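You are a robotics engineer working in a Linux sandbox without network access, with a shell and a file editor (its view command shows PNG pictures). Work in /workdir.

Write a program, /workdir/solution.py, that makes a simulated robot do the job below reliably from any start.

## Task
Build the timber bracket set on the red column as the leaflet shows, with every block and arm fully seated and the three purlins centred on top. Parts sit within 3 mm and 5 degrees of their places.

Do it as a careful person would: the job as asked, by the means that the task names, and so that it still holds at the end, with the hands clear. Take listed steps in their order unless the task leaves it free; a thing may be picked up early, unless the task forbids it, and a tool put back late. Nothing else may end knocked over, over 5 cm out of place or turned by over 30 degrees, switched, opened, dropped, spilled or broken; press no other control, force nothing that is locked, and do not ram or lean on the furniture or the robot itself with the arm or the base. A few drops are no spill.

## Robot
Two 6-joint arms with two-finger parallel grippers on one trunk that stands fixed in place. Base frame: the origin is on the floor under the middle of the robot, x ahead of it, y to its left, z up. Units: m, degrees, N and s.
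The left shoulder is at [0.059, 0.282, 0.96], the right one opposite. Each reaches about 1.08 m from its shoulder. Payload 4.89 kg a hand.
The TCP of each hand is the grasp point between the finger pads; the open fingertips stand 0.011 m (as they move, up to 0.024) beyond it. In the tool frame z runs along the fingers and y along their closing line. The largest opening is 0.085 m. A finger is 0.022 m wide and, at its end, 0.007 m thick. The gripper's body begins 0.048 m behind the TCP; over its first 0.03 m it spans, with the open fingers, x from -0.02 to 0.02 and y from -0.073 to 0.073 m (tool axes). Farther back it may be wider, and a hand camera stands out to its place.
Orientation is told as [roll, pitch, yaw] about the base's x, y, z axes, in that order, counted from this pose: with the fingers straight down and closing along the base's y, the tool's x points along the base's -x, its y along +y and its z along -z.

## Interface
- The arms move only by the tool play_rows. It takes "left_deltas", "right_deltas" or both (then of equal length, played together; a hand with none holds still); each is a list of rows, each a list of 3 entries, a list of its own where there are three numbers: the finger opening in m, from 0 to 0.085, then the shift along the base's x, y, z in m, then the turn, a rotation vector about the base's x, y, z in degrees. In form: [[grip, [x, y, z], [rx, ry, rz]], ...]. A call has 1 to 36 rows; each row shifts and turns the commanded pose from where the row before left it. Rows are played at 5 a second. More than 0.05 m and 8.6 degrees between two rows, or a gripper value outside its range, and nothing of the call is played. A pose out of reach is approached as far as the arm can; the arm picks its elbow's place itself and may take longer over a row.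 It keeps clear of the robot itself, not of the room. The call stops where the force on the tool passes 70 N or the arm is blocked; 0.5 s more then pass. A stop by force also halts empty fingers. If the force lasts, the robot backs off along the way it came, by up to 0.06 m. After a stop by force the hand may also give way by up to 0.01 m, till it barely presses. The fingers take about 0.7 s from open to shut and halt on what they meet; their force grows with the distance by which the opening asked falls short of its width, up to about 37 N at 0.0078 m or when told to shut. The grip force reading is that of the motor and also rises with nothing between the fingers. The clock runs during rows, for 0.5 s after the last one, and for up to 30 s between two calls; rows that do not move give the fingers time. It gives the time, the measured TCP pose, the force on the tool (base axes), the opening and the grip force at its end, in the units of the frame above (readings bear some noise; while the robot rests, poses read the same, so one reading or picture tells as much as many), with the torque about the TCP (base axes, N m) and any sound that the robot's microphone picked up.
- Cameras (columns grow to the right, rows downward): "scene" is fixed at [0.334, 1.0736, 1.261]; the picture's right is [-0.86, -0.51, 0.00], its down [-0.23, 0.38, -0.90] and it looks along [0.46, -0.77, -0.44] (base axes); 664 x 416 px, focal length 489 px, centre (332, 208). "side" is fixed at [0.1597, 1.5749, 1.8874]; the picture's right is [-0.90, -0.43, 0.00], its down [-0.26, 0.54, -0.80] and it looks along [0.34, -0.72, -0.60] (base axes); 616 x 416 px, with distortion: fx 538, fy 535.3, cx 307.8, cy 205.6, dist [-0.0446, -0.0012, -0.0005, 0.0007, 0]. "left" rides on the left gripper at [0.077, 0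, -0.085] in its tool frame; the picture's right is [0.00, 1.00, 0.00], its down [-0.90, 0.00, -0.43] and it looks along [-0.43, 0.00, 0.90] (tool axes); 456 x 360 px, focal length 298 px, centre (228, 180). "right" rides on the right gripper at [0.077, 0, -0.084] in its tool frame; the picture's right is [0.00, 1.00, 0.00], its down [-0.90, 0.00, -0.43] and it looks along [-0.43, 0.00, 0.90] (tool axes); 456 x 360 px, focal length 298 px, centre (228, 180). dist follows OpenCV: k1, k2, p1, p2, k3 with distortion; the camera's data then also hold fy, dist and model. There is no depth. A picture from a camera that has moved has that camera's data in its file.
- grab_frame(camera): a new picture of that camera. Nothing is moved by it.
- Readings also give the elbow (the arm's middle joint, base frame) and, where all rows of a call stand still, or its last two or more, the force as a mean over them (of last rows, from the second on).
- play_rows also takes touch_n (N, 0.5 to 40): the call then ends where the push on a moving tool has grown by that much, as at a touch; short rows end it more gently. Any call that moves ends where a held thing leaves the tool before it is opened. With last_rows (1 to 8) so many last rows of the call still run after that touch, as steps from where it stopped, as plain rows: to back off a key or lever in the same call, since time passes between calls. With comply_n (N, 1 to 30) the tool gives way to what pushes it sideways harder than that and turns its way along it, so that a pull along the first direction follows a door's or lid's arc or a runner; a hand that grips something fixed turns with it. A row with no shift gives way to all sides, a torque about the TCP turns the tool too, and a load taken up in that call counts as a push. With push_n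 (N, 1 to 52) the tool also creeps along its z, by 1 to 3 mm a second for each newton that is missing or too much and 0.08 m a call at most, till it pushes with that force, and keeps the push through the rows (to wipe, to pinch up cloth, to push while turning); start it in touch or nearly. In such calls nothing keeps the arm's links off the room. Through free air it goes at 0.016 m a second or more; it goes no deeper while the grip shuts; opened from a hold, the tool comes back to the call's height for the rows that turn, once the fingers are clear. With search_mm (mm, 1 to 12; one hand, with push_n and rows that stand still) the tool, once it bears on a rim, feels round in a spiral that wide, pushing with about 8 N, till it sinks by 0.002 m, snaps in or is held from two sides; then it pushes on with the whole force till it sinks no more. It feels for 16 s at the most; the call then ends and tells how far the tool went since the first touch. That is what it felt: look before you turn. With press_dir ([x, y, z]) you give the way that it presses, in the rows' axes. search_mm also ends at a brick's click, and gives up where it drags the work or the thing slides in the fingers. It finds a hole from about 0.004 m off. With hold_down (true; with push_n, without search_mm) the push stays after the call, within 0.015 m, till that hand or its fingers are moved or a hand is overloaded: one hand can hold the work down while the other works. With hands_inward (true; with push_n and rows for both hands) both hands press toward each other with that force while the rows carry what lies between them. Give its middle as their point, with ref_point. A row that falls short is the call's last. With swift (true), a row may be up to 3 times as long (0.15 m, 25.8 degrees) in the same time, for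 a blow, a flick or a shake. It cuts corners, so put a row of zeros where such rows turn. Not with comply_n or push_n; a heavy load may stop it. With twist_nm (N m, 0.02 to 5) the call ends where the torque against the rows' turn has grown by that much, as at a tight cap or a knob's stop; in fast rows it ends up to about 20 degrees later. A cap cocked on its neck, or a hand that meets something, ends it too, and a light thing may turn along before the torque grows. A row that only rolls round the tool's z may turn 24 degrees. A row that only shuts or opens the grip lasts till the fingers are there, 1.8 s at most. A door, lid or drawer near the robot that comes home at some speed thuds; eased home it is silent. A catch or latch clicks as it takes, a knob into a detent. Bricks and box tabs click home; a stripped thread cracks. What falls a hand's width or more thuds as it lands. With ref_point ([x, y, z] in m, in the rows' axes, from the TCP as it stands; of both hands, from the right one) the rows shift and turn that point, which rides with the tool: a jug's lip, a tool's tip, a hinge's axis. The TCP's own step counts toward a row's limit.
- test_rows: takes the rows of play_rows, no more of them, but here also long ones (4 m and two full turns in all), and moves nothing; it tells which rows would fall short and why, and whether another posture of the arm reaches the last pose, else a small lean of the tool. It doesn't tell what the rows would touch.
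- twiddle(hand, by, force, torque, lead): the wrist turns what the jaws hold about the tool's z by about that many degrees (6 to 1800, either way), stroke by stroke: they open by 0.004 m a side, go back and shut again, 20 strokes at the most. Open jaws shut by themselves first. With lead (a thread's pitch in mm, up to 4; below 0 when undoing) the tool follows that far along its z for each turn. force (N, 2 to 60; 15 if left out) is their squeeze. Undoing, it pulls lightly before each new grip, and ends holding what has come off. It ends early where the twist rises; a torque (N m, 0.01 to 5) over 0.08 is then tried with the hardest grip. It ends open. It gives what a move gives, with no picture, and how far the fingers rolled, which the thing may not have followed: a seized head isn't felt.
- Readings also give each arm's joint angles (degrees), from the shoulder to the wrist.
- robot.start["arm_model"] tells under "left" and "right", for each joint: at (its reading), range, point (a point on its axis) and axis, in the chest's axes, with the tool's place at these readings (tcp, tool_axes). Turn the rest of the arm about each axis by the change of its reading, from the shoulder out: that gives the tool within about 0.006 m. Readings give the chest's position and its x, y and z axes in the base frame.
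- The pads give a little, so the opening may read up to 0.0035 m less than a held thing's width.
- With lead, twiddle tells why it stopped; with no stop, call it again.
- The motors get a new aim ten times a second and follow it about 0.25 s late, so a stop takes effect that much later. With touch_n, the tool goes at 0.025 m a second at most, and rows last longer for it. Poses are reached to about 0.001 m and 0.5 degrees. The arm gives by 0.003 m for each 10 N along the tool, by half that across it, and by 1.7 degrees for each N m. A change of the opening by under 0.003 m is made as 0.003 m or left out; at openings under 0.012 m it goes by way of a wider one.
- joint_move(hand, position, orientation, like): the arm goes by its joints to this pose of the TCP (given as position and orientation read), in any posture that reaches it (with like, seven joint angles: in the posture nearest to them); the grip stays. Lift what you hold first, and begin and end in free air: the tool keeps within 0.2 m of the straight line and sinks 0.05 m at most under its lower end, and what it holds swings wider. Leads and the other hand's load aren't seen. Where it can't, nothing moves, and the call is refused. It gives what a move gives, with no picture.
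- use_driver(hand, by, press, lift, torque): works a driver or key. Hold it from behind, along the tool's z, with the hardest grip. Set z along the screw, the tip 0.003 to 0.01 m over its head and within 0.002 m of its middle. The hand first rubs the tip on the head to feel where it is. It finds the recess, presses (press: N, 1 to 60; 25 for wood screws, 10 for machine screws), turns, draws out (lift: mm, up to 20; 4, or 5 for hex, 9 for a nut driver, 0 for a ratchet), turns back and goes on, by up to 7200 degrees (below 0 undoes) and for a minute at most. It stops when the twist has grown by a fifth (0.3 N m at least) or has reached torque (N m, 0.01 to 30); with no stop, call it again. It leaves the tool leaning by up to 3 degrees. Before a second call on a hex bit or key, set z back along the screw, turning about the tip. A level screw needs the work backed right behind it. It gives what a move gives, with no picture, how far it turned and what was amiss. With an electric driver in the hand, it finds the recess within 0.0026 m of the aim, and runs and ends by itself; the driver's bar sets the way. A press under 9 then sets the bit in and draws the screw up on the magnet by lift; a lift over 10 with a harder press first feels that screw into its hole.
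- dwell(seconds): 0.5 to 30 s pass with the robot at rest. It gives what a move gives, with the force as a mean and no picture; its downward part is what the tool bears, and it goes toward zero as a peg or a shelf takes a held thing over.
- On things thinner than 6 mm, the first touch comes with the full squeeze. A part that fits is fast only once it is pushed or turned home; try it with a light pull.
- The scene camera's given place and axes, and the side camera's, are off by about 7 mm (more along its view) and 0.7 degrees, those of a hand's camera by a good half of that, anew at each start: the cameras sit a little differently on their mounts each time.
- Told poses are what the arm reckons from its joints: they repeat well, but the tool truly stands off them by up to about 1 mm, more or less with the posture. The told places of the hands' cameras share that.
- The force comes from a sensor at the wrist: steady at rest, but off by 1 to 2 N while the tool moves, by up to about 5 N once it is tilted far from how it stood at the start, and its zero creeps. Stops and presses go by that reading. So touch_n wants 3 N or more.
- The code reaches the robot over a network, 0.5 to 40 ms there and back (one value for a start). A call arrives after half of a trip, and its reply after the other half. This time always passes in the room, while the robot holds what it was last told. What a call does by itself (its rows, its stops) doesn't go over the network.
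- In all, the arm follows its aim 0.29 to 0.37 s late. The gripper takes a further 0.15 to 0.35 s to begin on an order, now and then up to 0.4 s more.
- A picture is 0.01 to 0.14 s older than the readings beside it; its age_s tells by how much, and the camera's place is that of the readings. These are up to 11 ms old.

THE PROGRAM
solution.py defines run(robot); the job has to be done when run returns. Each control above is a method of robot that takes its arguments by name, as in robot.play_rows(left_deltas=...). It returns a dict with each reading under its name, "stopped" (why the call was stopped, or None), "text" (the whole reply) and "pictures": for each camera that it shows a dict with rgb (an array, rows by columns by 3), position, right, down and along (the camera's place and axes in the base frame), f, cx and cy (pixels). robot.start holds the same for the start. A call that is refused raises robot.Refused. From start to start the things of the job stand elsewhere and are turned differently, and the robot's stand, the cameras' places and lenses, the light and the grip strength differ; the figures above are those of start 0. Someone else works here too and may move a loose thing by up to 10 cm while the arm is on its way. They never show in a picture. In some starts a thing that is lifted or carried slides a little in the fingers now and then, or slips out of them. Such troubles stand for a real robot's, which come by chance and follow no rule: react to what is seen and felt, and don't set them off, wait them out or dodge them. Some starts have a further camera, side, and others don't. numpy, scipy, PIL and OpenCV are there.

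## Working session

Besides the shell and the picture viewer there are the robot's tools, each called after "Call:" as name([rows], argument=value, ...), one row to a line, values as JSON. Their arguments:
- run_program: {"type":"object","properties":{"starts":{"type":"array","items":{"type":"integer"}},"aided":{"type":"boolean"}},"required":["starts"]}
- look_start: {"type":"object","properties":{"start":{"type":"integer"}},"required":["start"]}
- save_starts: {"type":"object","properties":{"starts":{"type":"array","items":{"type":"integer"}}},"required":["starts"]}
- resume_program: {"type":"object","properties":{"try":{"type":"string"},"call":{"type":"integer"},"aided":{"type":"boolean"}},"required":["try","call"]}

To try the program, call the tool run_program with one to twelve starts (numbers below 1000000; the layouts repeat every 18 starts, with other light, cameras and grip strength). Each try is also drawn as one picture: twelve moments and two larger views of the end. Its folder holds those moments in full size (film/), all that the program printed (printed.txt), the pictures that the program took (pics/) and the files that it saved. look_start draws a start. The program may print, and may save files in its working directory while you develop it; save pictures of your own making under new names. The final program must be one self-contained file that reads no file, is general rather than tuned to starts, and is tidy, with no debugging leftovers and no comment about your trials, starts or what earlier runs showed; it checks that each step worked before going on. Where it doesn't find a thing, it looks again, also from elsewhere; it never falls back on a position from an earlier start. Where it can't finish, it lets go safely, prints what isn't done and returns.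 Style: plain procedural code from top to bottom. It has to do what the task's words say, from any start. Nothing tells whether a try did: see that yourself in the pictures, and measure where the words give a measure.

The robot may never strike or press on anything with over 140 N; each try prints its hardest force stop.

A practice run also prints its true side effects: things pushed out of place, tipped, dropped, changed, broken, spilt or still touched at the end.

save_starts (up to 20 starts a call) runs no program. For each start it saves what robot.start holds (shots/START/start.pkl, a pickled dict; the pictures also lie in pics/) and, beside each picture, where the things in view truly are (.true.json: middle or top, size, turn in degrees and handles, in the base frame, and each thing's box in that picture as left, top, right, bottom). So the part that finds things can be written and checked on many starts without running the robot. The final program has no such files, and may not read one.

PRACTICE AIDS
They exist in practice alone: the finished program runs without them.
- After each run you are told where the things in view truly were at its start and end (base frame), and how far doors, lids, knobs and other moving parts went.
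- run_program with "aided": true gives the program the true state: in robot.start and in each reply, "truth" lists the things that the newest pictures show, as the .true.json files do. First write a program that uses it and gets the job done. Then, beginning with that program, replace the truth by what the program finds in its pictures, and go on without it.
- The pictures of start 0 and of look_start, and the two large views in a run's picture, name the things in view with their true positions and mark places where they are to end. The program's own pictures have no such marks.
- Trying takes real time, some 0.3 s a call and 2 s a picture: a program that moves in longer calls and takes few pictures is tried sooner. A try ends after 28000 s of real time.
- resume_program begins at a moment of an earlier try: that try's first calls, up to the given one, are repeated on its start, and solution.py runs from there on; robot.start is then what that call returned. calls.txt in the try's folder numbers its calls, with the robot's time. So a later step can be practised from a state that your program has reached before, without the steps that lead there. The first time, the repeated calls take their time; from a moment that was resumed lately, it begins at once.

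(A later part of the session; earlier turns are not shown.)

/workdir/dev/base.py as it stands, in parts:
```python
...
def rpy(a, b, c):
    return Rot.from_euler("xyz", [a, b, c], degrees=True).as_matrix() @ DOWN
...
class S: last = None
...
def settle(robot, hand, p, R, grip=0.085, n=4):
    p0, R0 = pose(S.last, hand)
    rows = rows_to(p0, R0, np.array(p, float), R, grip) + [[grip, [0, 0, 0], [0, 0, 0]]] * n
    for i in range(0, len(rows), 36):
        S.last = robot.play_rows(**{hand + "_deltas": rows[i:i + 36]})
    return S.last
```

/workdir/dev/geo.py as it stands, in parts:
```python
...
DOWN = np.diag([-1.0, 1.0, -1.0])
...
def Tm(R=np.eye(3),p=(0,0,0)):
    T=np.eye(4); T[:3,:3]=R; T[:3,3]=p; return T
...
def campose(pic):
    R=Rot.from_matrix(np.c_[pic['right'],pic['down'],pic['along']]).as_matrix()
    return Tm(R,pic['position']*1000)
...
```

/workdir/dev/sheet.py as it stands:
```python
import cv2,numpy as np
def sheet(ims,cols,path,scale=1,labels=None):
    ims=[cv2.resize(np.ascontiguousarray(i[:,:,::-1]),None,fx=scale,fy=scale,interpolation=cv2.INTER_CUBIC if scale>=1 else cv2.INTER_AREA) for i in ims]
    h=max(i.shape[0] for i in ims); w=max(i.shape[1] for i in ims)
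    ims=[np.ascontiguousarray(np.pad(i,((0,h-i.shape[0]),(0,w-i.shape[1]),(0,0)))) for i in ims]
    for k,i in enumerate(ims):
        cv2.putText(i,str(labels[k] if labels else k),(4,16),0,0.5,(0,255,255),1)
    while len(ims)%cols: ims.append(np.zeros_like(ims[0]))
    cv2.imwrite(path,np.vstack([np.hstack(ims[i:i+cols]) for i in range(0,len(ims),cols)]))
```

Call:
run_program(starts=[0])

```text
start 0: the program ran to its end; ended at 115 s after 85 calls; force stops 0; side effects: none; picture: runs/005_start0/film.png
truly, at the start (base frame, m): large cap block middle [0.966, 0.535, 0.759], turned 172.0 degrees; short bracket arm middle [0.927, 0.287, 0.758], turned 158.0 degrees; crossing bracket arm middle [0.687, 0.088, 0.758], turned 131.0 degrees; cross slotted block middle [0.75, -0.254, 0.751], turned 112.0 degrees; cross slotted block middle [0.718, -0.053, 0.751], turned -73.0 degrees; bearing block middle [0.674, -0.119, 0.751], turned -169.0 degrees; bearing block middle [0.996, -0.245, 0.751], turned 137.0 degrees; long bracket arm middle [0.796, 0.419, 0.759], turned 5.0 degrees; short bracket arm middle [0.981, 0.015, 0.758], turned -16.0 degrees; short bracket arm middle [0.841, -0.195, 0.758], turned 115.0 degrees; beaked cross beam middle [0.801, 0.485, 0.755], turned 1.0 degrees; bearing block middle [0.678, -0.198, 0.751], turned 111.0 degrees; bearing block middle [0.803, -0.059, 0.751], turned 31.0 degrees; bearing block middle [0.817, 0.007, 0.751], turned -120.0 degrees; bearing block middle [0.933, 0.106, 0.751], turned 163.0 degrees; bearing block middle [0.888, -0.32, 0.751], turned -128.0 degrees
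truly, at the end (base frame, m): large cap block middle [0.966, 0.535, 0.759], turned 172.0 degrees; short bracket arm middle [0.927, 0.287, 0.758], turned 158.0 degrees; crossing bracket arm middle [0.687, 0.088, 0.758], turned 131.0 degrees; cross slotted block middle [0.75, -0.254, 0.751], turned 112.0 degrees; cross slotted block middle [0.718, -0.053, 0.751], turned -73.0 degrees; bearing block middle [0.674, -0.119, 0.751], turned -169.0 degrees; bearing block middle [0.996, -0.245, 0.751], turned 137.0 degrees; long bracket arm middle [0.796, 0.419, 0.759], turned 5.0 degrees; short bracket arm middle [0.981, 0.015, 0.758], turned -16.0 degrees; short bracket arm middle [0.841, -0.195, 0.758], turned 115.0 degrees; beaked cross beam middle [0.801, 0.485, 0.755], turned 1.0 degrees; bearing block middle [0.678, -0.198, 0.751], turned 110.0 degrees; bearing block middle [0.803, -0.059, 0.751], turned 31.0 degrees; bearing block middle [0.817, 0.007, 0.751], turned -120.0 degrees; bearing block middle [0.933, 0.106, 0.751], turned 163.0 degrees; bearing block middle [0.888, -0.32, 0.751], turned -128.0 degrees
.01] 0.034 37.1 None
show 56.0 [0.6496, -0.0504, 1.0004] [80.0, 0.0, -0.4] [0.1, -1.6, -0.7] [0.18, 0.04, -0.1] 0.034 36.9 None
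view 59.2 [0.6583, 0.0405, 0.9968] [-87.9, -0.1, -0.2] [4.9, 1.0, -0.1] [-0.01, 0.07, -0.68] 0.0853 0.0 None
view 61.4 [0.6503, 0.0312, 1.0178] [-70.3, -20.0, 0.1] [4.6, 1.1, -0.3] [-0.05, 0.23, -0.62] 0.0853 0.1 None
view 64.0 [0.6404, 0.0226, 1.0784] [-29.8, 0.0, 0.2] [2.0, 0.5, -0.1] [-0.04, 0.25, -0.15] 0.0853 0.0 None
view 66.0 [0.6324, -0.0055, 1.1083] [-10.2, -0.2, -0.1] [1.1, 0.1, 0.1] [0.02, 0.16, -0.05] 0.0853 0.1 None
near 75.0 [0.6778, -0.1988, 0.7723] [-0.1, 0.2, -69.6] [-0.4, -0.1, 0.3] [0.01, -0.04, 0.01] 0.034 37.5 None
step 76.2 [0.6778, -0.1987, 0.7712] [-0.1, 0.2, -69.6] [-0.4, 0.0, 0.3] [-0.02, -0.03, 0.04] 0.034 36.6 None
step 77.3 [0.6777, -0.1988, 0.7703] [-0.1, 0.2, -69.6] [-0.6, 0.4, 0.6] [-0.04, -0.06, 0.04] 0.034 36.4 None
step 78.5 [0.6777, -0.1988, 0.7704] [-0.1, 0.2, -69.6] [-0.5, 0.5, 0.4] [-0.06, -0.07, 0.03] 0.034 36.6 None
step 79.7 [0.6777, -0.1988, 0.7698] [-0.1, 0.1, -69.6] [-0.2, 0.6, 1.7] [-0.07, -0.02, 0.03] 0.034 36.4 None
step 80.9 [0.6778, -0.1988, 0.7698] [0.0, 0.1, -69.6] [-0.4, 0.3, 3.1] [-0.07, -0.03, 0.03] 0.034 36.2 None
step 82.0 [0.6778, -0.1991, 0.7696] [0.0, 0.1, -69.6] [-1.3, 0.5, 5.5] [-0.1, -0.06, 0.03] 0.034 36.4 None
step 83.2 [0.6779, -0.199, 0.7696] [0.0, 0.1, -69.6] [-2.0, 0.1, 7.7] [-0.07, -0.05, 0.03] 0.034 36.8 None
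step 84.4 [0.678, -0.199, 0.7696] [0.1, 0.1, -69.6] [-1.7, 0.2, 7.7] [-0.08, -0.04, 0.03] 0.034 36.9 None
back 85.6 [0.6781, -0.199, 0.7696] [0.0, 0.1, -69.6] [-0.6, 0.5, 3.5] [-0.09, -0.06, 0.03] 0.034 36.6 None
open 87.2 [0.6779, -0.1987, 0.7679] [0.0, 0.1, -69.6] [-0.1, 0.1, 0.2] [-0.02, -0.03, 0.04] 0.0448 0.1 None
grip 91.1 [0.6782, -0.1984, 0.8504] [0.0, 0.1, -69.6] [-0.3, 0.1, 0.0] [-0.01, -0.05, 0.0] 0.0848 0.1 None
grip 92.9 [0.6782, -0.1984, 0.8504] [0.0, 0.1, -69.6] [-0.3, -0.1, -0.2] [0.01, -0.06, 0.01] 0.06 0.1 None
grip 94.7 [0.6782, -0.1984, 0.8504] [0.0, 0.1, -69.6] [-0.2, 0.0, 0.1] [-0.01, -0.03, -0.01] 0.034 0.1 None
grip 96.5 [0.6782, -0.1984, 0.8504] [0.0, 0.1, -69.6] [-0.1, -0.1, -0.2] [0.01, -0.04, 0.01] 0.02 0.0 None
view 106.8 [0.6111, 0.1034, 1.0811] [-74.9, 0.0, 0.0] [4.0, 1.2, -0.4] [-0.05, 0.19, -0.55] 0.0853 0.0 None
view 110.0 [0.6101, 0.1032, 1.081] [-74.9, 0.0, 0.0] [3.9, 1.0, -0.1] [-0.01, 0.18, -0.52] 0.0853 0.0 None
view 115.4 [0.6112, 0.1027, 1.0811] [-74.9, 0.0, 0.0] [3.9, 0.6, -0.4] [-0.05, 0.2, -0.51] 0.0853 0.0 None
```

```bash
cd /workdir; d=$(ls -d runs/* | tail -1); grep -v "^left_\|^right_\|^chest" $d/printed.txt | cut -c1-170; cp $d/shots.pkl dev/exp2.pkl; cd dev; python3 -c "
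import pickle
from sheet import sheet
sh=pickle.load(open('exp2.pkl','rb'))
sheet([s[3]['rgb'] for s in sh],5,'a.png',0.85,[f'{i} {s[0]}' for i,s in enumerate(sh)])"
```

```text
arrive 2.8 [0.8199, 0.1598, 0.8994] [0.0, 0.0, 0.0] [0.0, 0.4, 0.2] [-0.03, 0.0, -0.01] 0.0853 0.2 None
still 4.0 [0.8198, 0.1599, 0.8995] [0.0, 0.0, 0.0] [-0.2, 0.1, -0.3] [0.0, -0.01, -0.01] 0.0853 0.2 None
still 5.2 [0.8198, 0.1598, 0.8995] [0.0, 0.0, 0.0] [-0.3, 0.3, -0.3] [-0.03, -0.03, -0.02] 0.0853 0.0 None
still 6.3 [0.8198, 0.1599, 0.8995] [0.0, 0.0, 0.0] [-0.3, -0.1, -0.2] [0.03, -0.04, -0.01] 0.0853 0.2 None
[0.0002, 0, 0] 7.5 [0.8198, 0.1598, 0.8995] [0.0, 0.0, 0.0] [-0.1, 0.2, -0.2] [-0.02, -0.02, 0.0] 0.0853 0.0 None
[0.0002, 0, 0] 8.7 [0.8198, 0.1598, 0.8995] [0.0, 0.0, 0.0] [-0.3, 0.0, -0.1] [0.01, -0.03, -0.02] 0.0853 0.0 None
[0.0002, 0, 0] 9.9 [0.8207, 0.1603, 0.8994] [0.0, 0.0, 0.0] [0.1, 0.1, 0.0] [0.0, 0.01, -0.01] 0.0853 0.0 None
[0.0002, 0, 0] 11.1 [0.8207, 0.1603, 0.8995] [0.0, 0.0, 0.0] [-0.1, -0.1, 0.0] [0.02, -0.02, -0.01] 0.0853 0.1 None
[0.0002, 0, 0] 12.2 [0.8207, 0.1602, 0.8995] [0.0, 0.0, 0.0] [-0.4, -0.1, -0.2] [0.02, -0.07, 0.0] 0.0853 0.1 None
[-0.0002, 0, 0] 13.4 [0.8207, 0.1602, 0.8995] [0.0, 0.0, 0.0] [-0.1, 0.0, 0.2] [0.01, -0.02, -0.02] 0.0853 0.1 None
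[-0.0002, 0, 0] 14.6 [0.8207, 0.1602, 0.8995] [0.0, 0.0, 0.0] [-0.3, -0.4, 0.1] [0.06, -0.04, -0.01] 0.0853 0.0 None
[-0.0002, 0, 0] 15.8 [0.8207, 0.1603, 0.8995] [0.0, 0.0, 0.0] [-0.2, -0.4, -0.1] [0.06, -0.03, -0.01] 0.0853 0.0 None
[-0.0002, 0, 0] 16.9 [0.8199, 0.16, 0.8995] [0.0, 0.0, 0.0] [0.0, -0.2, 0.0] [0.04, -0.01, -0.03] 0.0853 0.0 None
[-0.0002, 0, 0] 18.1 [0.82, 0.16, 0.8995] [0.0, 0.0, 0.0] [-0.1, -0.2, -0.4] [0.04, -0.03, -0.02] 0.0853 0.0 None
[0, 0.0002, 0] 19.3 [0.8199, 0.16, 0.8995] [0.0, 0.0, 0.0] [0.4, -0.2, -0.4] [0.05, 0.05, -0.03] 0.0853 0.0 None
[0, 0.0002, 0] 20.5 [0.82, 0.16, 0.8995] [0.0, 0.0, 0.0] [0.4, -0.1, -0.1] [0.03, 0.04, -0.03] 0.0853 0.0 None
[0, 0.0002, 0] 21.7 [0.82, 0.16, 0.8995] [0.0, 0.0, 0.0] [0.2, -0.2, 0.1] [0.05, 0.01, -0.03] 0.0853 0.1 None
[0, 0.0002, 0] 22.8 [0.8203, 0.1614, 0.8995] [0.0, 0.0, 0.0] [0.1, 0.1, 0.3] [0.01, 0.01, -0.02] 0.0853 0.1 None
[0, -0.0002, 0] 24.0 [0.8203, 0.1614, 0.8994] [0.0, 0.0, 0.0] [0.0, 0.1, 0.1] [0.02, -0.02, -0.02] 0.0853 0.0 None
[0, -0.0002, 0] 25.2 [0.8199, 0.1598, 0.8994] [0.0, 0.0, 0.0] [0.5, 0.1, 0.1] [-0.01, 0.07, 0.0] 0.0853 0.1 None
[0, -0.0002, 0] 26.4 [0.82, 0.1598, 0.8995] [0.0, 0.0, 0.0] [0.5, -0.2, 0.0] [0.04, 0.09, 0.0] 0.0853 0.1 None
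[0, -0.0002, 0] 27.6 [0.82, 0.1598, 0.8994] [0.0, 0.0, 0.0] [0.3, -0.1, -0.1] [0.02, 0.05, 0.0] 0.0853 0.1 None
[0, 0, -0.0003] 28.7 [0.82, 0.1598, 0.8994] [0.0, 0.0, 0.0] [0.4, 0.0, 0.2] [0.01, 0.05, -0.01] 0.0853 0.0 None
[0, 0, -0.0003] 29.9 [0.82, 0.1598, 0.8995] [0.0, 0.0, 0.0] [0.2, -0.5, 0.1] [0.08, 0.04, 0.0] 0.0853 0.0 None
[0, 0, -0.0003] 31.1 [0.82, 0.1597, 0.8985] [0.0, 0.0, 0.0] [0.2, -0.1, 0.4] [0.03, 0.05, 0.0] 0.0853 0.0 None
[0, 0, -0.03] 32.3 [0.8205, 0.1599, 0.869] [0.0, 0.0, 0.0] [0.1, -0.1, 0.1] [0.03, 0.0, 0.0] 0.0853 0.1 None
[0, 0, 0.03] 33.4 [0.8199, 0.1599, 0.8987] [0.0, 0.0, 0.0] [0.4, 0.0, 0.1] [0.0, 0.06, -0.01] 0.0853 0.0 None
turn0.1 34.6 [0.82, 0.1599, 0.8985] [0.0, 0.0, 0.0] [0.2, -0.2, 0.3] [0.02, 0.05, -0.02] 0.0853 0.1 None
turn0.1 35.8 [0.82, 0.1599, 0.8985] [0.0, 0.0, 0.0] [0.3, -0.1, 0.2] [0.02, 0.06, -0.01] 0.0853 0.0 None
turn0.1 37.0 [0.82, 0.1599, 0.8985] [0.0, 0.0, 0.5] [0.5, 0.3, 0.0] [-0.03, 0.07, -0.01] 0.0853 0.1 None
turn-0.1 38.1 [0.82, 0.1599, 0.8985] [0.0, 0.0, 0.5] [0.4, 0.2, 0.1] [-0.01, 0.06, -0.01] 0.0853 0.0 None
turn-0.1 39.3 [0.82, 0.1599, 0.8986] [0.0, 0.0, 0.0] [0.3, 0.1, 0.2] [0.01, 0.05, -0.02] 0.0853 0.1 None
turn-0.1 40.5 [0.82, 0.1599, 0.8986] [0.0, 0.0, 0.0] [0.3, -0.2, 0.4] [0.06, 0.05, 0.0] 0.0853 0.0 None
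above 46.5 [0.6773, -0.1984, 0.8501] [-0.2, 0.0, -69.4] [-0.1, -0.1, 0.3] [-0.01, -0.02, 0.01] 0.0504 0.2 None
down 48.5 [0.6778, -0.1986, 0.7693] [0.1, 0.1, -69.4] [-0.3, -0.4, 0.4] [0.04, -0.06, 0.04] 0.0504 0.1 None
shut 50.0 [0.6778, -0.1986, 0.7694] [0.1, 0.1, -69.4] [-0.3, -0.3, 0.3] [0.04, -0.04, 0.04] 0.034 36.9 None
clock: 50.0
right joints allow a turn about the tool's z of: [90.0, -250.0]
lift 52.0 [0.678, -0.1982, 0.8498] [0.1, 0.1, -69.4] [-0.3, -0.3, -0.2] [0.02, -0.04, 0.01] 0.034 37.1 None
show 56.0 [0.6496, -0.0504, 1.0004] [80.0, 0.0, -0.4] [0.1, -1.6, -0.7] [0.18, 0.04, -0.1] 0.034 36.9 None
view 59.2 [0.6583, 0.0405, 0.9968] [-87.9, -0.1, -0.2] [4.9, 1.0, -0.1] [-0.01, 0.07, -0.68] 0.0853 0.0 None
view 61.4 [0.6503, 0.0312, 1.0178] [-70.3, -20.0, 0.1] [4.6, 1.1, -0.3] [-0.05, 0.23, -0.62] 0.0853 0.1 None
view 64.0 [0.6404, 0.0226, 1.0784] [-29.8, 0.0, 0.2] [2.0, 0.5, -0.1] [-0.04, 0.25, -0.15] 0.0853 0.0 None
view 66.0 [0.6324, -0.0055, 1.1083] [-10.2, -0.2, -0.1] [1.1, 0.1, 0.1] [0.02, 0.16, -0.05] 0.0853 0.1 None
near 75.0 [0.6778, -0.1988, 0.7723] [-0.1, 0.2, -69.6] [-0.4, -0.1, 0.3] [0.01, -0.04, 0.01] 0.034 37.5 None
step 76.2 [0.6778, -0.1987, 0.7712] [-0.1, 0.2, -69.6] [-0.4, 0.0, 0.3] [-0.02, -0.03, 0.04] 0.034 36.6 None
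step 77.3 [0.6777, -0.1988, 0.7703] [-0.1, 0.2, -69.6] [-0.6, 0.4, 0.6] [-0.04, -0.06, 0.04] 0.034 36.4 None
step 78.5 [0.6777, -0.1988, 0.7704] [-0.1, 0.2, -69.6] [-0.5, 0.5, 0.4] [-0.06, -0.07, 0.03] 0.034 36.6 None
step 79.7 [0.6777, -0.1988, 0.7698] [-0.1, 0.1, -69.6] [-0.2, 0.6, 1.7] [-0.07, -0.02, 0.03] 0.034 36.4 None
step 80.9 [0.6778, -0.1988, 0.7698] [0.0, 0.1, -69.6] [-0.4, 0.3, 3.1] [-0.07, -0.03, 0.03] 0.034 36.2 None
step 82.0 [0.6778, -0.1991, 0.7696] [0.0, 0.1, -69.6] [-1.3, 0.5, 5.5] [-0.1, -0.06, 0.03] 0.034 36.4 None
step 83.2 [0.6779, -0.199, 0.7696] [0.0, 0.1, -69.6] [-2.0, 0.1, 7.7] [-0.07, -0.05, 0.03] 0.034 36.8 None
step 84.4 [0.678, -0.199, 0.7696] [0.1, 0.1, -69.6] [-1.7, 0.2, 7.7] [-0.08, -0.04, 0.03] 0.034 36.9 None
back 85.6 [0.6781, -0.199, 0.7696] [0.0, 0.1, -69.6] [-0.6, 0.5, 3.5] [-0.09, -0.06, 0.03] 0.034 36.6 None
open 87.2 [0.6779, -0.1987, 0.7679] [0.0, 0.1, -69.6] [-0.1, 0.1, 0.2] [-0.02, -0.03, 0.04] 0.0448 0.1 None
grip 91.1 [0.6782, -0.1984, 0.8504] [0.0, 0.1, -69.6] [-0.3, 0.1, 0.0] [-0.01, -0.05, 0.0] 0.0848 0.1 None
grip 92.9 [0.6782, -0.1984, 0.8504] [0.0, 0.1, -69.6] [-0.3, -0.1, -0.2] [0.01, -0.06, 0.01] 0.06 0.1 None
grip 94.7 [0.6782, -0.1984, 0.8504] [0.0, 0.1, -69.6] [-0.2, 0.0, 0.1] [-0.01, -0.03, -0.01] 0.034 0.1 None
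grip 96.5 [0.6782, -0.1984, 0.8504] [0.0, 0.1, -69.6] [-0.1, -0.1, -0.2] [0.01, -0.04, 0.01] 0.02 0.0 None
view 106.8 [0.6111, 0.1034, 1.0811] [-74.9, 0.0, 0.0] [4.0, 1.2, -0.4] [-0.05, 0.19, -0.55] 0.0853 0.0 None
view 110.0 [0.6101, 0.1032, 1.081] [-74.9, 0.0, 0.0] [3.9, 1.0, -0.1] [-0.01, 0.18, -0.52] 0.0853 0.0 None
view 115.4 [0.6112, 0.1027, 1.0811] [-74.9, 0.0, 0.0] [3.9, 0.6, -0.4] [-0.05, 0.2, -0.51] 0.0853 0.0 None
```

View /workdir/dev/a.png

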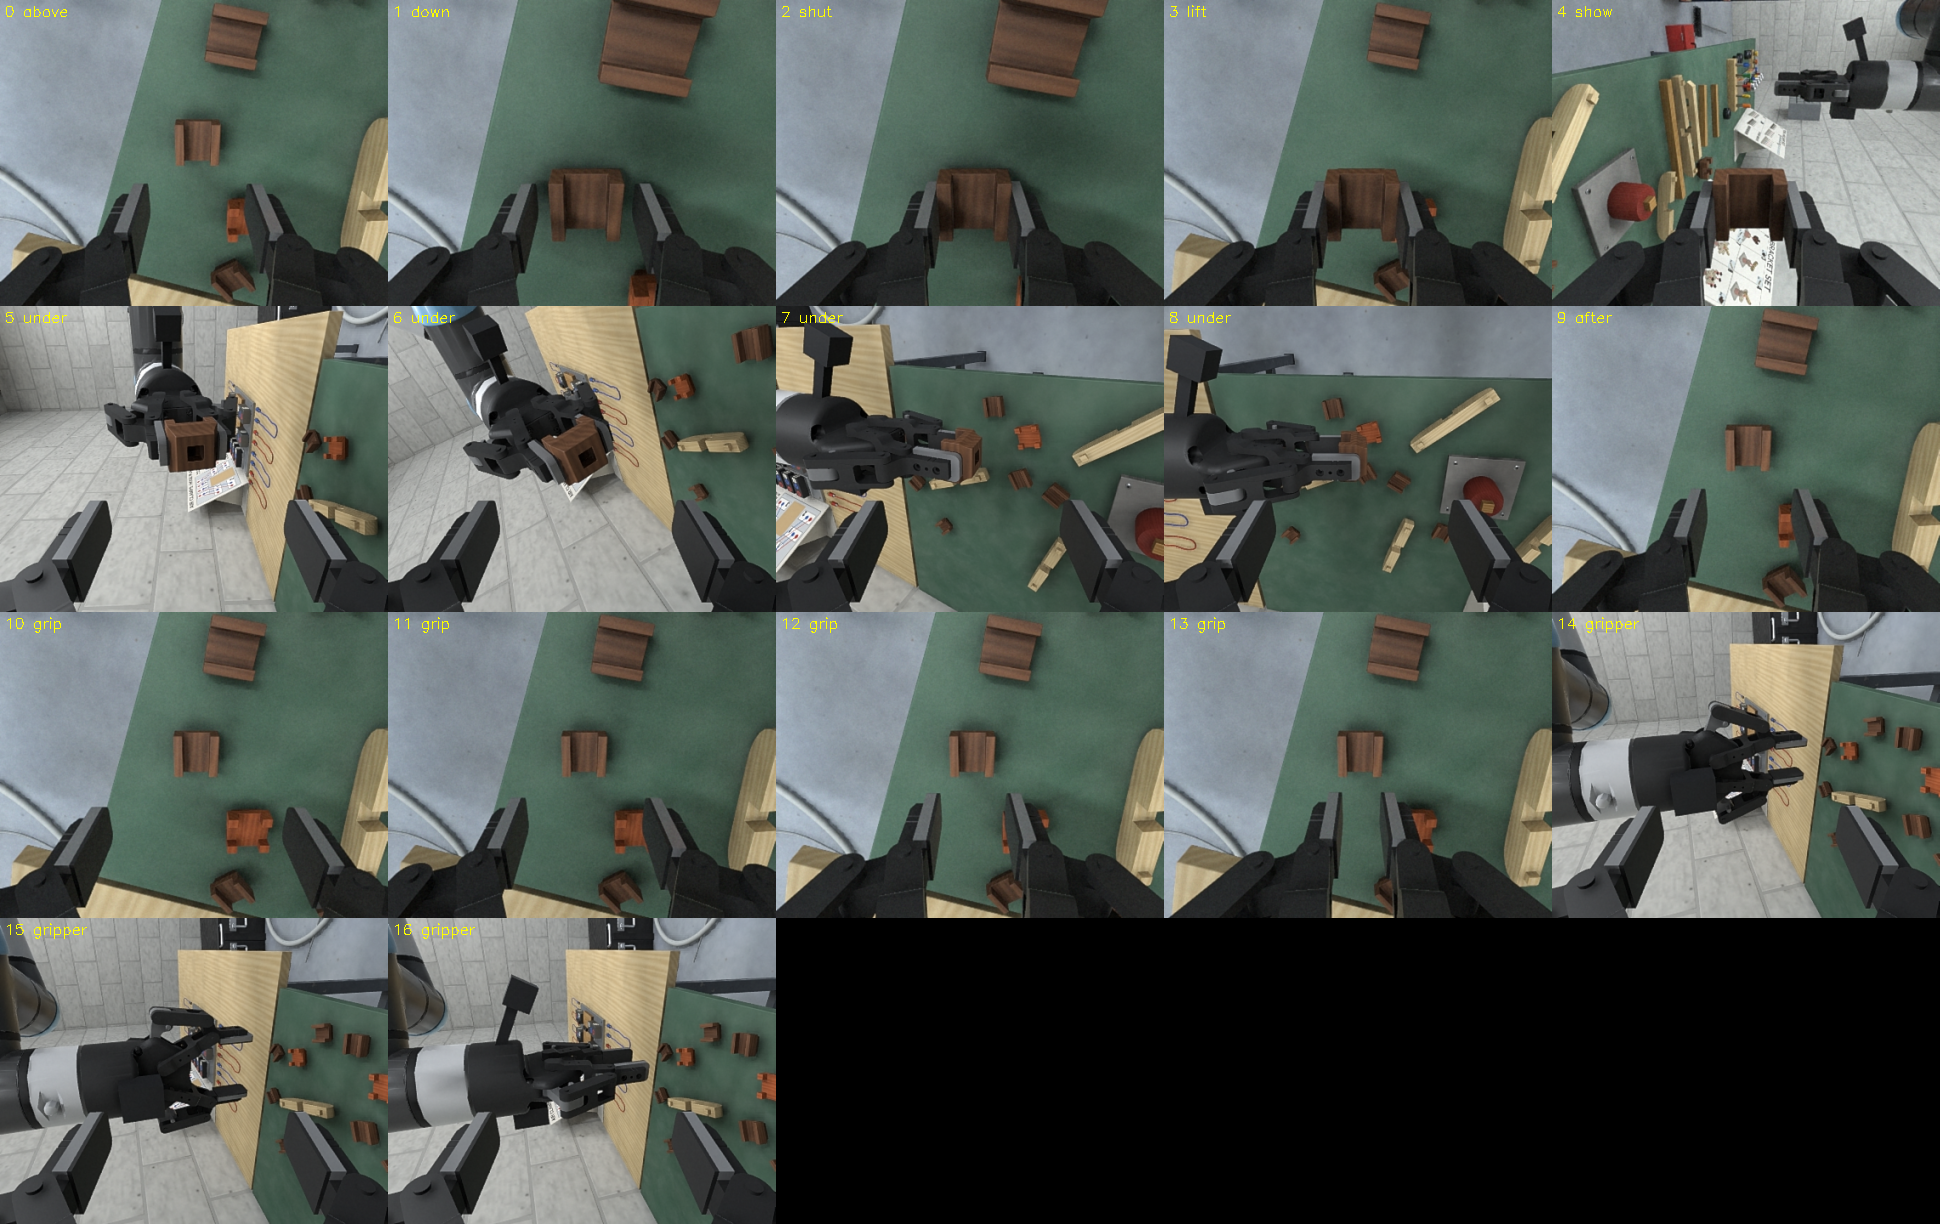

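```bash
cd /workdir; cat dev/base.py > solution.py; cat >> solution.py <<'EOF'
def run(robot):
    S.last = robot.start
    log = []
    Z = [0, 0, 0]
    cmd = np.zeros(6)
    def step(tag, d, still=2, **kw):
        d = np.array(d, float)
        cmd[:] += d
        r = S.last = robot.play_rows(left_deltas=[[0.085, (d[:3] / 1000).tolist(), d[3:].tolist()]] + [[0.085, Z, Z]] * still, **kw)
        log.append((tag, cmd.copy(), {k: v for k, v in r.items() if k != "pictures"}))
    settle(robot, "left", [0.82, 0.16, 0.90], rpy(0, 0, 0))
    step("zero", np.zeros(6))
    for a in (0, 1, 2):
        for s in [0.25] * 14 + [-0.25] * 14:
            step("axis%d" % a, np.eye(6)[a] * s)
    for a in (3, 5):
        for s in [0.15] * 8 + [-0.15] * 8:
            step("axis%d" % a, np.eye(6)[a] * s)
    rng = np.random.default_rng(0)
    for i in range(25):
        t = np.r_[rng.uniform(-1.5, 1.5, 2), 0, 0, 0, rng.uniform(-1, 1)]
        step("away", [0, 0, 8, 0, 0, 0], 0)
        step("land", t - cmd)
    pickle.dump(log, open("log.pkl", "wb"))
EOF
```

```text
(no output)
```

Call:
run_program(starts=[0])

```text
start 0: the program ran to its end; ended at 189 s after 168 calls; force stops 0; side effects: none; picture: runs/006_start0/film.png
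truly, at the start (base frame, m): large cap block middle [0.966, 0.535, 0.759], turned 172.0 degrees; short bracket arm middle [0.927, 0.287, 0.758], turned 158.0 degrees; crossing bracket arm middle [0.687, 0.088, 0.758], turned 131.0 degrees; cross slotted block middle [0.75, -0.254, 0.751], turned 112.0 degrees; cross slotted block middle [0.718, -0.053, 0.751], turned -73.0 degrees; bearing block middle [0.674, -0.119, 0.751], turned -169.0 degrees; bearing block middle [0.996, -0.245, 0.751], turned 137.0 degrees; long bracket arm middle [0.796, 0.419, 0.759], turned 5.0 degrees; short bracket arm middle [0.981, 0.015, 0.758], turned -16.0 degrees; short bracket arm middle [0.841, -0.195, 0.758], turned 115.0 degrees; beaked cross beam middle [0.801, 0.485, 0.755], turned 1.0 degrees; bearing block middle [0.678, -0.198, 0.751], turned 111.0 degrees; bearing block middle [0.803, -0.059, 0.751], turned 31.0 degrees; bearing block middle [0.817, 0.007, 0.751], turned -120.0 degrees; bearing block middle [0.933, 0.106, 0.751], turned 163.0 degrees; bearing block middle [0.888, -0.32, 0.751], turned -128.0 degrees
truly, at the end (base frame, m): large cap block middle [0.966, 0.535, 0.759], turned 172.0 degrees; short bracket arm middle [0.927, 0.287, 0.758], turned 158.0 degrees; crossing bracket arm middle [0.687, 0.088, 0.758], turned 131.0 degrees; cross slotted block middle [0.75, -0.254, 0.751], turned 112.0 degrees; cross slotted block middle [0.718, -0.053, 0.751], turned -73.0 degrees; bearing block middle [0.674, -0.119, 0.751], turned -169.0 degrees; bearing block middle [0.996, -0.245, 0.751], turned 137.0 degrees; long bracket arm middle [0.796, 0.419, 0.759], turned 5.0 degrees; short bracket arm middle [0.981, 0.015, 0.758], turned -16.0 degrees; short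 bracket arm middle [0.841, -0.195, 0.758], turned 115.0 degrees; beaked cross beam middle [0.801, 0.485, 0.755], turned 1.0 degrees; bearing block middle [0.678, -0.198, 0.751], turned 111.0 degrees; bearing block middle [0.803, -0.059, 0.751], turned 31.0 degrees; bearing block middle [0.817, 0.007, 0.751], turned -120.0 degrees; bearing block middle [0.933, 0.106, 0.751], turned 163.0 degrees; bearing block middle [0.888, -0.32, 0.751], turned -128.0 degrees
```

```bash
cd /workdir; d=$(ls -d runs/* | tail -1); python3 -c "
import pickle,numpy as np
np.set_printoptions(precision=2,suppress=True,linewidth=200)
L=pickle.load(open('$d/log.pkl','rb'))
e0=np.array(L[0][2]['left_elbow'])
for t,c,r in L:
    if t=='away': continue
    f=lambda v,n=1:' '.join(f'{x:.{n}f}' for x in v)
    print(t[-1], f(c[[0,1,2]],2) if t in('axis0','axis1','axis2') else f(c[[0,1,3,5]],2),'|',f((np.array(r['left_position'])-[.82,.16,.9])*1000),'|',f(r['left_orientation']),'|',f((np.array(r['left_elbow'])-e0)*1000))
"
```

```text
o 0.00 0.00 0.00 0.00 | -0.2 -0.1 -0.5 | 0.0 0.0 0.0 | 0.0 0.0 0.0
0 0.25 0.00 0.00 | -0.2 -0.2 -0.5 | 0.0 0.0 0.0 | 0.0 0.0 0.0
0 0.50 0.00 0.00 | -0.2 -0.1 -0.5 | 0.0 0.0 0.0 | 0.0 0.0 0.0
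0 0.75 0.00 0.00 | 0.8 0.4 -0.7 | 0.0 0.0 0.0 | 0.9 0.2 -0.1
0 1.00 0.00 0.00 | 0.8 0.3 -0.6 | 0.0 0.0 0.0 | 0.9 0.2 -0.1
0 1.25 0.00 0.00 | 0.8 0.3 -0.6 | 0.0 0.0 0.0 | 0.9 0.2 -0.1
0 1.50 0.00 0.00 | 0.8 0.3 -0.6 | 0.0 0.0 0.0 | 0.9 0.2 -0.1
0 1.75 0.00 0.00 | 1.4 -0.5 -0.6 | 0.0 0.0 0.0 | 1.0 0.0 -1.1
0 2.00 0.00 0.00 | 1.4 -0.5 -0.6 | 0.0 0.0 0.0 | 1.0 0.0 -1.1
0 2.25 0.00 0.00 | 2.1 0.0 -0.3 | 0.0 0.0 0.0 | 2.0 0.2 -1.9
0 2.50 0.00 0.00 | 2.1 0.0 -0.3 | 0.0 0.0 0.0 | 2.0 0.2 -1.9
0 2.75 0.00 0.00 | 2.0 0.0 -0.3 | 0.0 0.0 0.0 | 2.0 0.2 -1.9
0 3.00 0.00 0.00 | 2.1 0.0 -0.3 | 0.0 0.0 0.0 | 2.0 0.2 -1.9
0 3.25 0.00 0.00 | 2.0 0.0 -0.3 | 0.0 0.0 0.0 | 2.0 0.2 -1.9
0 3.50 0.00 0.00 | 2.0 0.0 -0.3 | 0.0 0.0 0.0 | 2.0 0.2 -1.9
0 3.25 0.00 0.00 | 2.0 0.0 -0.3 | 0.0 0.0 0.0 | 2.0 0.2 -1.9
0 3.00 0.00 0.00 | 2.1 0.0 -0.3 | 0.0 0.0 0.0 | 2.0 0.2 -1.9
0 2.75 0.00 0.00 | 2.0 0.0 -0.3 | 0.0 0.0 0.0 | 2.0 0.2 -1.9
0 2.50 0.00 0.00 | 2.1 0.0 -0.3 | 0.0 0.0 0.0 | 2.0 0.2 -1.9
0 2.25 0.00 0.00 | 2.0 0.0 -0.3 | 0.0 0.0 0.0 | 2.0 0.2 -1.9
0 2.00 0.00 0.00 | 2.0 0.0 -0.3 | 0.0 0.0 0.0 | 2.0 0.2 -1.9
0 1.75 0.00 0.00 | 2.1 0.0 -0.3 | 0.0 0.0 0.0 | 2.0 0.2 -1.9
0 1.50 0.00 0.00 | 1.4 -0.6 -0.4 | 0.0 0.0 0.0 | 1.1 0.2 -1.0
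0 1.25 0.00 0.00 | 1.4 -0.6 -0.4 | 0.0 0.0 0.0 | 1.1 0.2 -1.0
0 1.00 0.00 0.00 | 0.8 0.4 -0.3 | 0.0 0.0 0.0 | -0.2 0.3 0.1
0 0.75 0.00 0.00 | 0.8 0.4 -0.4 | 0.0 0.0 0.0 | -0.2 0.3 0.1
0 0.50 0.00 0.00 | 0.8 0.4 -0.4 | 0.0 0.0 0.0 | -0.2 0.3 0.1
0 0.25 0.00 0.00 | 0.0 -0.4 -0.3 | 0.0 0.0 0.0 | -0.2 0.3 0.1
0 0.00 0.00 0.00 | -0.1 -0.4 -0.4 | 0.0 0.0 0.0 | -0.2 0.3 0.1
1 0.00 0.25 0.00 | -0.1 -0.4 -0.3 | 0.0 0.0 0.0 | -0.2 0.3 0.1
1 0.00 0.50 0.00 | -0.1 -0.4 -0.3 | 0.0 0.0 0.0 | -0.2 0.3 0.1
1 0.00 0.75 0.00 | 0.4 1.0 -0.4 | 0.0 0.0 0.0 | 0.0 1.0 0.0
1 0.00 1.00 0.00 | 0.4 1.0 -0.4 | 0.0 0.0 0.0 | 0.0 1.0 0.0
1 0.00 1.25 0.00 | 0.4 1.0 -0.4 | 0.0 0.0 0.0 | 0.0 1.0 0.0
1 0.00 1.50 0.00 | 0.4 1.0 -0.4 | 0.0 0.0 0.0 | 0.0 1.0 0.0
1 0.00 1.75 0.00 | 0.4 1.0 -0.4 | 0.0 0.0 0.0 | 0.0 1.0 0.0
1 0.00 2.00 0.00 | 0.4 1.0 -0.4 | 0.0 0.0 0.0 | 0.0 1.0 0.0
1 0.00 2.25 0.00 | -0.3 2.1 -0.4 | 0.0 0.0 0.0 | -1.0 1.2 0.9
1 0.00 2.50 0.00 | -0.3 2.0 -0.5 | 0.0 0.0 0.0 | -1.0 1.2 0.9
1 0.00 2.75 0.00 | -0.3 2.0 -0.5 | 0.0 0.0 0.0 | -1.0 1.2 0.9
1 0.00 3.00 0.00 | -0.3 2.0 -0.5 | 0.0 0.0 0.0 | -1.0 1.2 0.9
1 0.00 3.25 0.00 | -0.3 2.0 -0.5 | 0.0 0.0 0.0 | -1.0 1.2 0.9
1 0.00 3.50 0.00 | 0.1 3.5 -0.3 | 0.0 0.0 0.0 | -1.1 2.0 1.0
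1 0.00 3.25 0.00 | 0.1 3.5 -0.4 | 0.0 0.0 0.0 | -1.1 2.0 1.0
1 0.00 3.00 0.00 | 0.5 2.4 -0.5 | 0.0 0.0 0.0 | -0.1 1.1 0.0
1 0.00 2.75 0.00 | -0.3 2.0 -0.3 | 0.0 0.0 0.0 | -1.2 1.1 1.0
1 0.00 2.50 0.00 | -0.3 2.0 -0.3 | 0.0 0.0 0.0 | -1.2 1.1 1.0
1 0.00 2.25 0.00 | -0.3 2.0 -0.3 | 0.0 0.0 0.0 | -1.2 1.1 1.0
1 0.00 2.00 0.00 | -0.3 2.0 -0.3 | 0.0 0.0 0.0 | -1.2 1.1 1.0
1 0.00 1.75 0.00 | 0.4 0.9 -0.2 | 0.0 0.0 0.0 | 0.1 1.0 0.1
1 0.00 1.50 0.00 | 0.4 0.9 -0.2 | 0.0 0.0 0.0 | 0.1 1.0 0.1
1 0.00 1.25 0.00 | 0.4 0.9 -0.2 | 0.0 0.0 0.0 | 0.1 1.0 0.1
1 0.00 1.00 0.00 | 0.4 0.9 -0.2 | 0.0 0.0 0.0 | 0.1 1.0 0.1
1 0.00 0.75 0.00 | 0.4 0.9 -0.2 | 0.0 0.0 0.0 | 0.1 1.0 0.1
1 0.00 0.50 0.00 | 0.4 0.9 -0.2 | 0.0 0.0 0.0 | 0.1 1.0 0.1
1 0.00 0.25 0.00 | 0.0 -0.2 -0.2 | 0.0 0.0 0.0 | -0.2 -0.1 0.0
1 0.00 0.00 0.00 | 0.0 -0.2 -0.2 | 0.0 0.0 0.0 | -0.2 -0.1 0.0
2 0.00 0.00 0.25 | 0.0 -0.2 -0.2 | 0.0 0.0 0.0 | -0.2 -0.1 0.0
2 0.00 0.00 0.50 | 0.0 -0.2 -0.2 | 0.0 0.0 0.0 | -0.2 -0.1 0.0
2 0.00 0.00 0.75 | 0.0 -0.2 -0.2 | 0.0 0.0 0.0 | -0.2 -0.1 0.0
2 0.00 0.00 1.00 | -0.2 -0.3 0.8 | 0.0 0.0 0.0 | -0.2 -0.1 0.0
2 0.00 0.00 1.25 | -0.2 -0.3 0.7 | 0.0 0.0 0.0 | -0.2 -0.1 0.0
2 0.00 0.00 1.50 | -0.2 -0.3 0.7 | 0.0 0.0 0.0 | -0.2 -0.1 0.0
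2 0.00 0.00 1.75 | -0.2 -0.3 0.7 | 0.0 0.0 0.0 | -0.2 -0.1 0.0
2 0.00 0.00 2.00 | -0.2 -0.3 0.7 | 0.0 0.0 0.0 | -0.2 -0.1 0.0
2 0.00 0.00 2.25 | 0.0 -0.3 1.7 | 0.0 0.0 0.0 | -0.1 0.3 0.9
2 0.00 0.00 2.50 | 0.0 -0.3 1.7 | 0.0 0.0 0.0 | -0.1 0.3 0.9
2 0.00 0.00 2.75 | 0.0 -0.3 1.7 | 0.0 0.0 0.0 | -0.1 0.3 0.9
2 0.00 0.00 3.00 | 0.0 -0.3 1.6 | 0.0 0.0 0.0 | -0.1 0.3 0.9
2 0.00 0.00 3.25 | 0.0 -0.3 1.7 | 0.0 0.0 0.0 | -0.1 0.3 0.9
2 0.00 0.00 3.50 | 0.0 -0.3 3.1 | 0.0 0.0 0.0 | -1.3 0.1 0.9
2 0.00 0.00 3.25 | 0.0 -0.3 3.1 | 0.0 0.0 0.0 | -1.3 0.1 0.9
2 0.00 0.00 3.00 | -0.1 -0.6 1.6 | 0.0 0.0 0.0 | -0.2 0.0 0.9
2 0.00 0.00 2.75 | -0.1 -0.6 1.7 | 0.0 0.0 0.0 | -0.2 0.0 0.9
2 0.00 0.00 2.50 | -0.1 -0.6 1.7 | 0.0 0.0 0.0 | -0.2 0.0 0.9
2 0.00 0.00 2.25 | -0.1 -0.6 1.7 | 0.0 0.0 0.0 | -0.2 0.0 0.9
2 0.00 0.00 2.00 | -0.1 -0.6 1.7 | 0.0 0.0 0.0 | -0.2 0.0 0.9
2 0.00 0.00 1.75 | 0.0 -0.5 0.8 | 0.0 0.0 0.0 | -0.1 0.2 -0.1
2 0.00 0.00 1.50 | 0.0 -0.5 0.8 | 0.0 0.0 0.0 | -0.1 0.2 -0.1
2 0.00 0.00 1.25 | -0.1 -0.5 0.8 | 0.0 0.0 0.0 | -0.1 0.2 -0.1
2 0.00 0.00 1.00 | 0.0 -0.5 0.8 | 0.0 0.0 0.0 | -0.1 0.2 -0.1
2 0.00 0.00 0.75 | 0.0 -0.5 0.8 | 0.0 0.0 0.0 | -0.1 0.2 -0.1
2 0.00 0.00 0.50 | -0.1 -0.3 -0.3 | 0.0 0.0 0.0 | -0.1 0.2 -0.1
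2 0.00 0.00 0.25 | -0.1 -0.3 -0.3 | 0.0 0.0 0.0 | -0.1 0.2 -0.1
2 0.00 0.00 0.00 | -0.1 -0.3 -0.3 | 0.0 0.0 0.0 | -0.1 0.2 -0.1
3 0.00 0.00 0.15 0.00 | -0.2 -0.3 -0.3 | 0.0 0.0 0.0 | -0.1 0.2 -0.1
3 0.00 0.00 0.30 0.00 | -0.2 -0.3 -0.3 | 0.0 0.0 0.0 | -0.1 0.2 -0.1
3 0.00 0.00 0.45 0.00 | -0.1 -0.4 -0.3 | 0.4 0.3 0.0 | 0.9 -0.8 -0.9
3 0.00 0.00 0.60 0.00 | -0.1 -0.4 -0.3 | 0.4 0.3 0.0 | 0.9 -0.8 -0.9
3 0.00 0.00 0.75 0.00 | 0.0 -0.3 -0.4 | 0.7 -0.2 0.0 | -0.1 -0.8 -0.2
3 0.00 0.00 0.90 0.00 | 0.0 -0.3 -0.3 | 0.7 -0.2 0.0 | -0.1 -0.8 -0.2
3 0.00 0.00 1.05 0.00 | 0.0 -0.4 -0.4 | 1.1 0.1 0.0 | 0.8 -2.1 -1.9
3 0.00 0.00 1.20 0.00 | 0.0 -0.4 -0.3 | 1.1 0.1 0.0 | 0.8 -2.1 -1.9
3 0.00 0.00 1.05 0.00 | 0.0 -0.4 -0.3 | 1.1 0.1 0.0 | 0.8 -2.1 -1.9
3 0.00 0.00 0.90 0.00 | 0.0 -0.4 -0.3 | 1.1 0.1 0.0 | 0.8 -2.1 -1.9
3 0.00 0.00 0.75 0.00 | 0.0 -0.3 -0.3 | 0.7 -0.2 0.0 | -0.1 -0.8 0.1
3 0.00 0.00 0.60 0.00 | 0.0 -0.3 -0.3 | 0.7 -0.2 0.0 | -0.1 -0.8 0.1
3 0.00 0.00 0.45 0.00 | 0.0 -0.3 -0.3 | 0.7 -0.2 0.0 | -0.1 -0.8 0.1
3 0.00 0.00 0.30 0.00 | 0.0 -0.2 -0.3 | 0.4 0.3 0.0 | 0.8 -1.0 -0.7
3 0.00 0.00 0.15 0.00 | 0.0 -0.1 -0.2 | 0.0 0.0 0.0 | -0.1 0.1 0.2
3 0.00 0.00 -0.00 0.00 | 0.0 -0.2 -0.3 | 0.0 0.0 0.0 | -0.1 0.1 0.2
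5 0.00 0.00 -0.00 0.15 | 0.0 -0.2 -0.3 | 0.0 0.0 0.0 | -0.1 0.1 0.2
5 0.00 0.00 -0.00 0.30 | 0.0 -0.2 -0.3 | 0.0 0.0 0.5 | -0.1 0.1 0.2
5 0.00 0.00 -0.00 0.45 | 0.0 -0.2 -0.3 | 0.0 0.0 0.5 | -0.1 0.1 0.2
5 0.00 0.00 -0.00 0.60 | 0.0 -0.2 -0.3 | 0.0 0.0 0.5 | -0.1 0.1 0.2
5 0.00 0.00 -0.00 0.75 | 0.0 -0.2 -0.3 | 0.0 0.0 0.5 | -0.1 0.1 0.2
5 0.00 0.00 -0.00 0.90 | 0.0 -0.2 -0.2 | 0.0 0.0 1.0 | -0.1 0.1 0.2
5 0.00 0.00 -0.00 1.05 | 0.0 -0.2 -0.2 | 0.0 0.0 1.0 | -0.1 0.1 0.2
5 0.00 0.00 -0.00 1.20 | 0.0 -0.2 -0.3 | 0.0 0.0 1.0 | -0.1 0.1 0.2
5 0.00 0.00 -0.00 1.05 | 0.0 -0.2 -0.3 | 0.0 0.0 1.0 | -0.1 0.1 0.2
5 0.00 0.00 -0.00 0.90 | 0.0 -0.2 -0.3 | 0.0 0.0 1.0 | -0.1 0.1 0.2
5 0.00 0.00 -0.00 0.75 | 0.0 -0.2 -0.2 | 0.0 0.0 1.0 | -0.1 0.1 0.2
5 0.00 0.00 -0.00 0.60 | 0.0 -0.2 -0.2 | 0.0 0.0 0.5 | -0.1 0.1 0.2
5 0.00 0.00 -0.00 0.45 | 0.0 -0.2 -0.2 | 0.0 0.0 0.5 | -0.1 0.1 0.2
5 0.00 0.00 -0.00 0.30 | 0.0 -0.2 -0.2 | 0.0 0.0 0.5 | -0.1 0.1 0.2
5 0.00 0.00 -0.00 0.15 | 0.0 -0.2 -0.2 | 0.0 0.0 0.0 | -0.1 0.1 0.2
5 0.00 0.00 -0.00 -0.00 | 0.0 -0.2 -0.2 | 0.0 0.0 0.0 | -0.1 0.1 0.2
d 0.41 -0.69 0.00 -0.92 | 0.2 -0.3 -0.3 | 0.0 0.0 -0.7 | -0.1 0.1 0.2
d -1.45 0.94 0.00 0.83 | -1.5 0.9 -0.1 | 0.0 0.0 0.8 | -2.1 1.1 1.9
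d 0.32 0.69 0.00 0.09 | 0.5 1.1 -0.4 | 0.0 0.0 0.1 | -0.2 1.1 0.0
d 1.31 0.95 0.00 -0.99 | 1.8 0.7 0.2 | 0.0 0.0 -0.9 | 0.9 1.0 -0.9
d 1.07 -1.40 0.00 0.46 | 1.6 -1.7 0.1 | 0.0 0.0 0.3 | 0.8 0.1 -0.8
d -0.97 1.09 0.00 0.08 | -0.5 1.0 -0.5 | 0.0 0.0 0.3 | -1.1 1.2 1.0
d -0.60 -0.23 0.00 -0.94 | -0.6 -0.4 -0.4 | 0.0 0.0 -0.9 | -1.1 0.0 1.2
d -1.13 0.51 0.00 0.29 | -1.0 0.4 0.0 | 0.0 0.0 0.1 | -1.0 1.2 1.0
d 0.35 -0.35 0.00 0.99 | 1.0 -0.4 -0.3 | 0.0 0.0 0.8 | 1.0 0.1 -0.9
d 1.44 0.56 0.00 0.30 | 1.3 0.7 -0.3 | 0.0 0.0 0.3 | 0.8 1.1 -1.0
d 0.57 -0.33 0.00 -0.73 | 0.7 -0.9 -0.4 | 0.0 0.0 -0.7 | 0.9 0.1 -1.0
d 0.66 0.08 0.00 -0.38 | 1.5 -0.1 -0.2 | 0.0 0.0 -0.7 | 1.0 0.4 -1.1
d -0.04 1.17 0.00 0.87 | 0.2 1.6 -0.4 | 0.0 0.0 1.0 | -0.2 1.0 1.0
d -0.43 0.21 0.00 -0.36 | -0.1 0.1 -0.1 | 0.0 0.0 -0.2 | 0.0 0.3 0.0
d 0.28 -0.49 0.00 -0.22 | 0.5 -1.0 -0.3 | 0.0 0.0 -0.2 | 0.0 0.2 -0.1
d 1.17 -0.82 0.00 0.25 | 1.5 -0.7 -0.3 | 0.0 0.0 0.3 | 1.1 0.0 -1.0
d -1.25 1.00 0.00 0.57 | -1.0 0.5 -0.4 | 0.0 0.0 0.3 | -1.1 1.0 0.9
d -0.78 1.13 0.00 -0.88 | 0.1 1.0 -0.2 | 0.0 0.0 -0.7 | -0.2 1.0 1.1
d -0.49 -1.05 0.00 -0.10 | 0.2 -1.5 -0.5 | 0.0 0.1 -0.2 | 0.1 0.1 0.1
d 0.89 -0.81 0.00 -0.90 | 0.8 -0.8 -0.2 | 0.0 0.1 -0.9 | 0.9 0.1 -1.1
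d -0.29 -0.90 0.00 -0.82 | -0.2 -1.3 -0.2 | 0.0 0.1 -0.9 | -0.2 0.1 0.0
d 0.24 -0.60 0.00 0.34 | 0.5 -1.0 -0.3 | 0.0 0.1 0.1 | 1.0 -0.2 -1.0
d -0.90 1.33 0.00 -0.27 | -1.2 0.7 -0.1 | 0.0 0.1 -0.4 | -1.2 1.1 1.0
d -1.18 0.39 0.00 0.85 | -0.5 0.1 0.2 | 0.0 0.1 0.6 | -0.1 0.1 0.8
d -0.18 1.36 0.00 -0.00 | -0.1 1.4 -0.4 | 0.0 0.1 0.1 | 0.0 1.1 0.0
```

```bash
cd /workdir/dev; cat > q.py <<'EOF'
from geo import *
np.set_printoptions(precision=2,suppress=True,linewidth=200)
sh=pickle.load(open('geo.pkl','rb')); P,O,E,K,intr=pickle.load(open('fit.pkl','rb'))
for hand in ('left','right'):
    X=[];Kk=[];Pp=[]
    for k,(tag,h,r,pic) in enumerate(sh):
        if h!=hand: continue
        T=Tm(Rot.from_euler('xyz',r[h+'_orientation'],degrees=True).as_matrix()@DOWN,np.array(r[h+'_position'])*1000)
        M=np.linalg.inv(T)@campose(pic); X.append(np.r_[M[:3,3],Rot.from_matrix(M[:3,:3]).as_rotvec(degrees=True)]); Kk.append(K[k]); Pp.append(T[:3,3])
    X=np.array(X); print(hand,X.mean(0),X.std(0)); Pp=np.array(Pp)
    best=sorted((-abs(np.exp(2j*np.pi*(Pp[:,0]*np.cos(a)+Pp[:,1]*np.sin(a))).mean()),np.degrees(a)) for a in np.radians(np.arange(0,180,.01)))
    print(best[:3], abs(np.exp(2j*np.pi*Pp[:,2]).mean()))
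EOF
python3 q.py
```

```text
left [ 77.05  -0.61 -83.89 -20.02 -19.99  88.31] [0.94 0.63 0.24 0.06 0.05 0.03]
[(np.float64(-0.4189483393018782), np.float64(1.0)), (np.float64(-0.41854618242585606), np.float64(57.39000000000001)), (np.float64(-0.41748273629198646), np.float64(57.38))] 0.10231409760138824
right [ 76.75  -0.17 -84.83 -20.02 -19.97  88.33] [0.59 0.41 0.21 0.05 0.05 0.04]
[(np.float64(-0.7277051043816759), np.float64(13.96)), (np.float64(-0.7261920140149821), np.float64(13.97)), (np.float64(-0.7244645452971786), np.float64(13.950000000000001))] 0.30484845091919655
```

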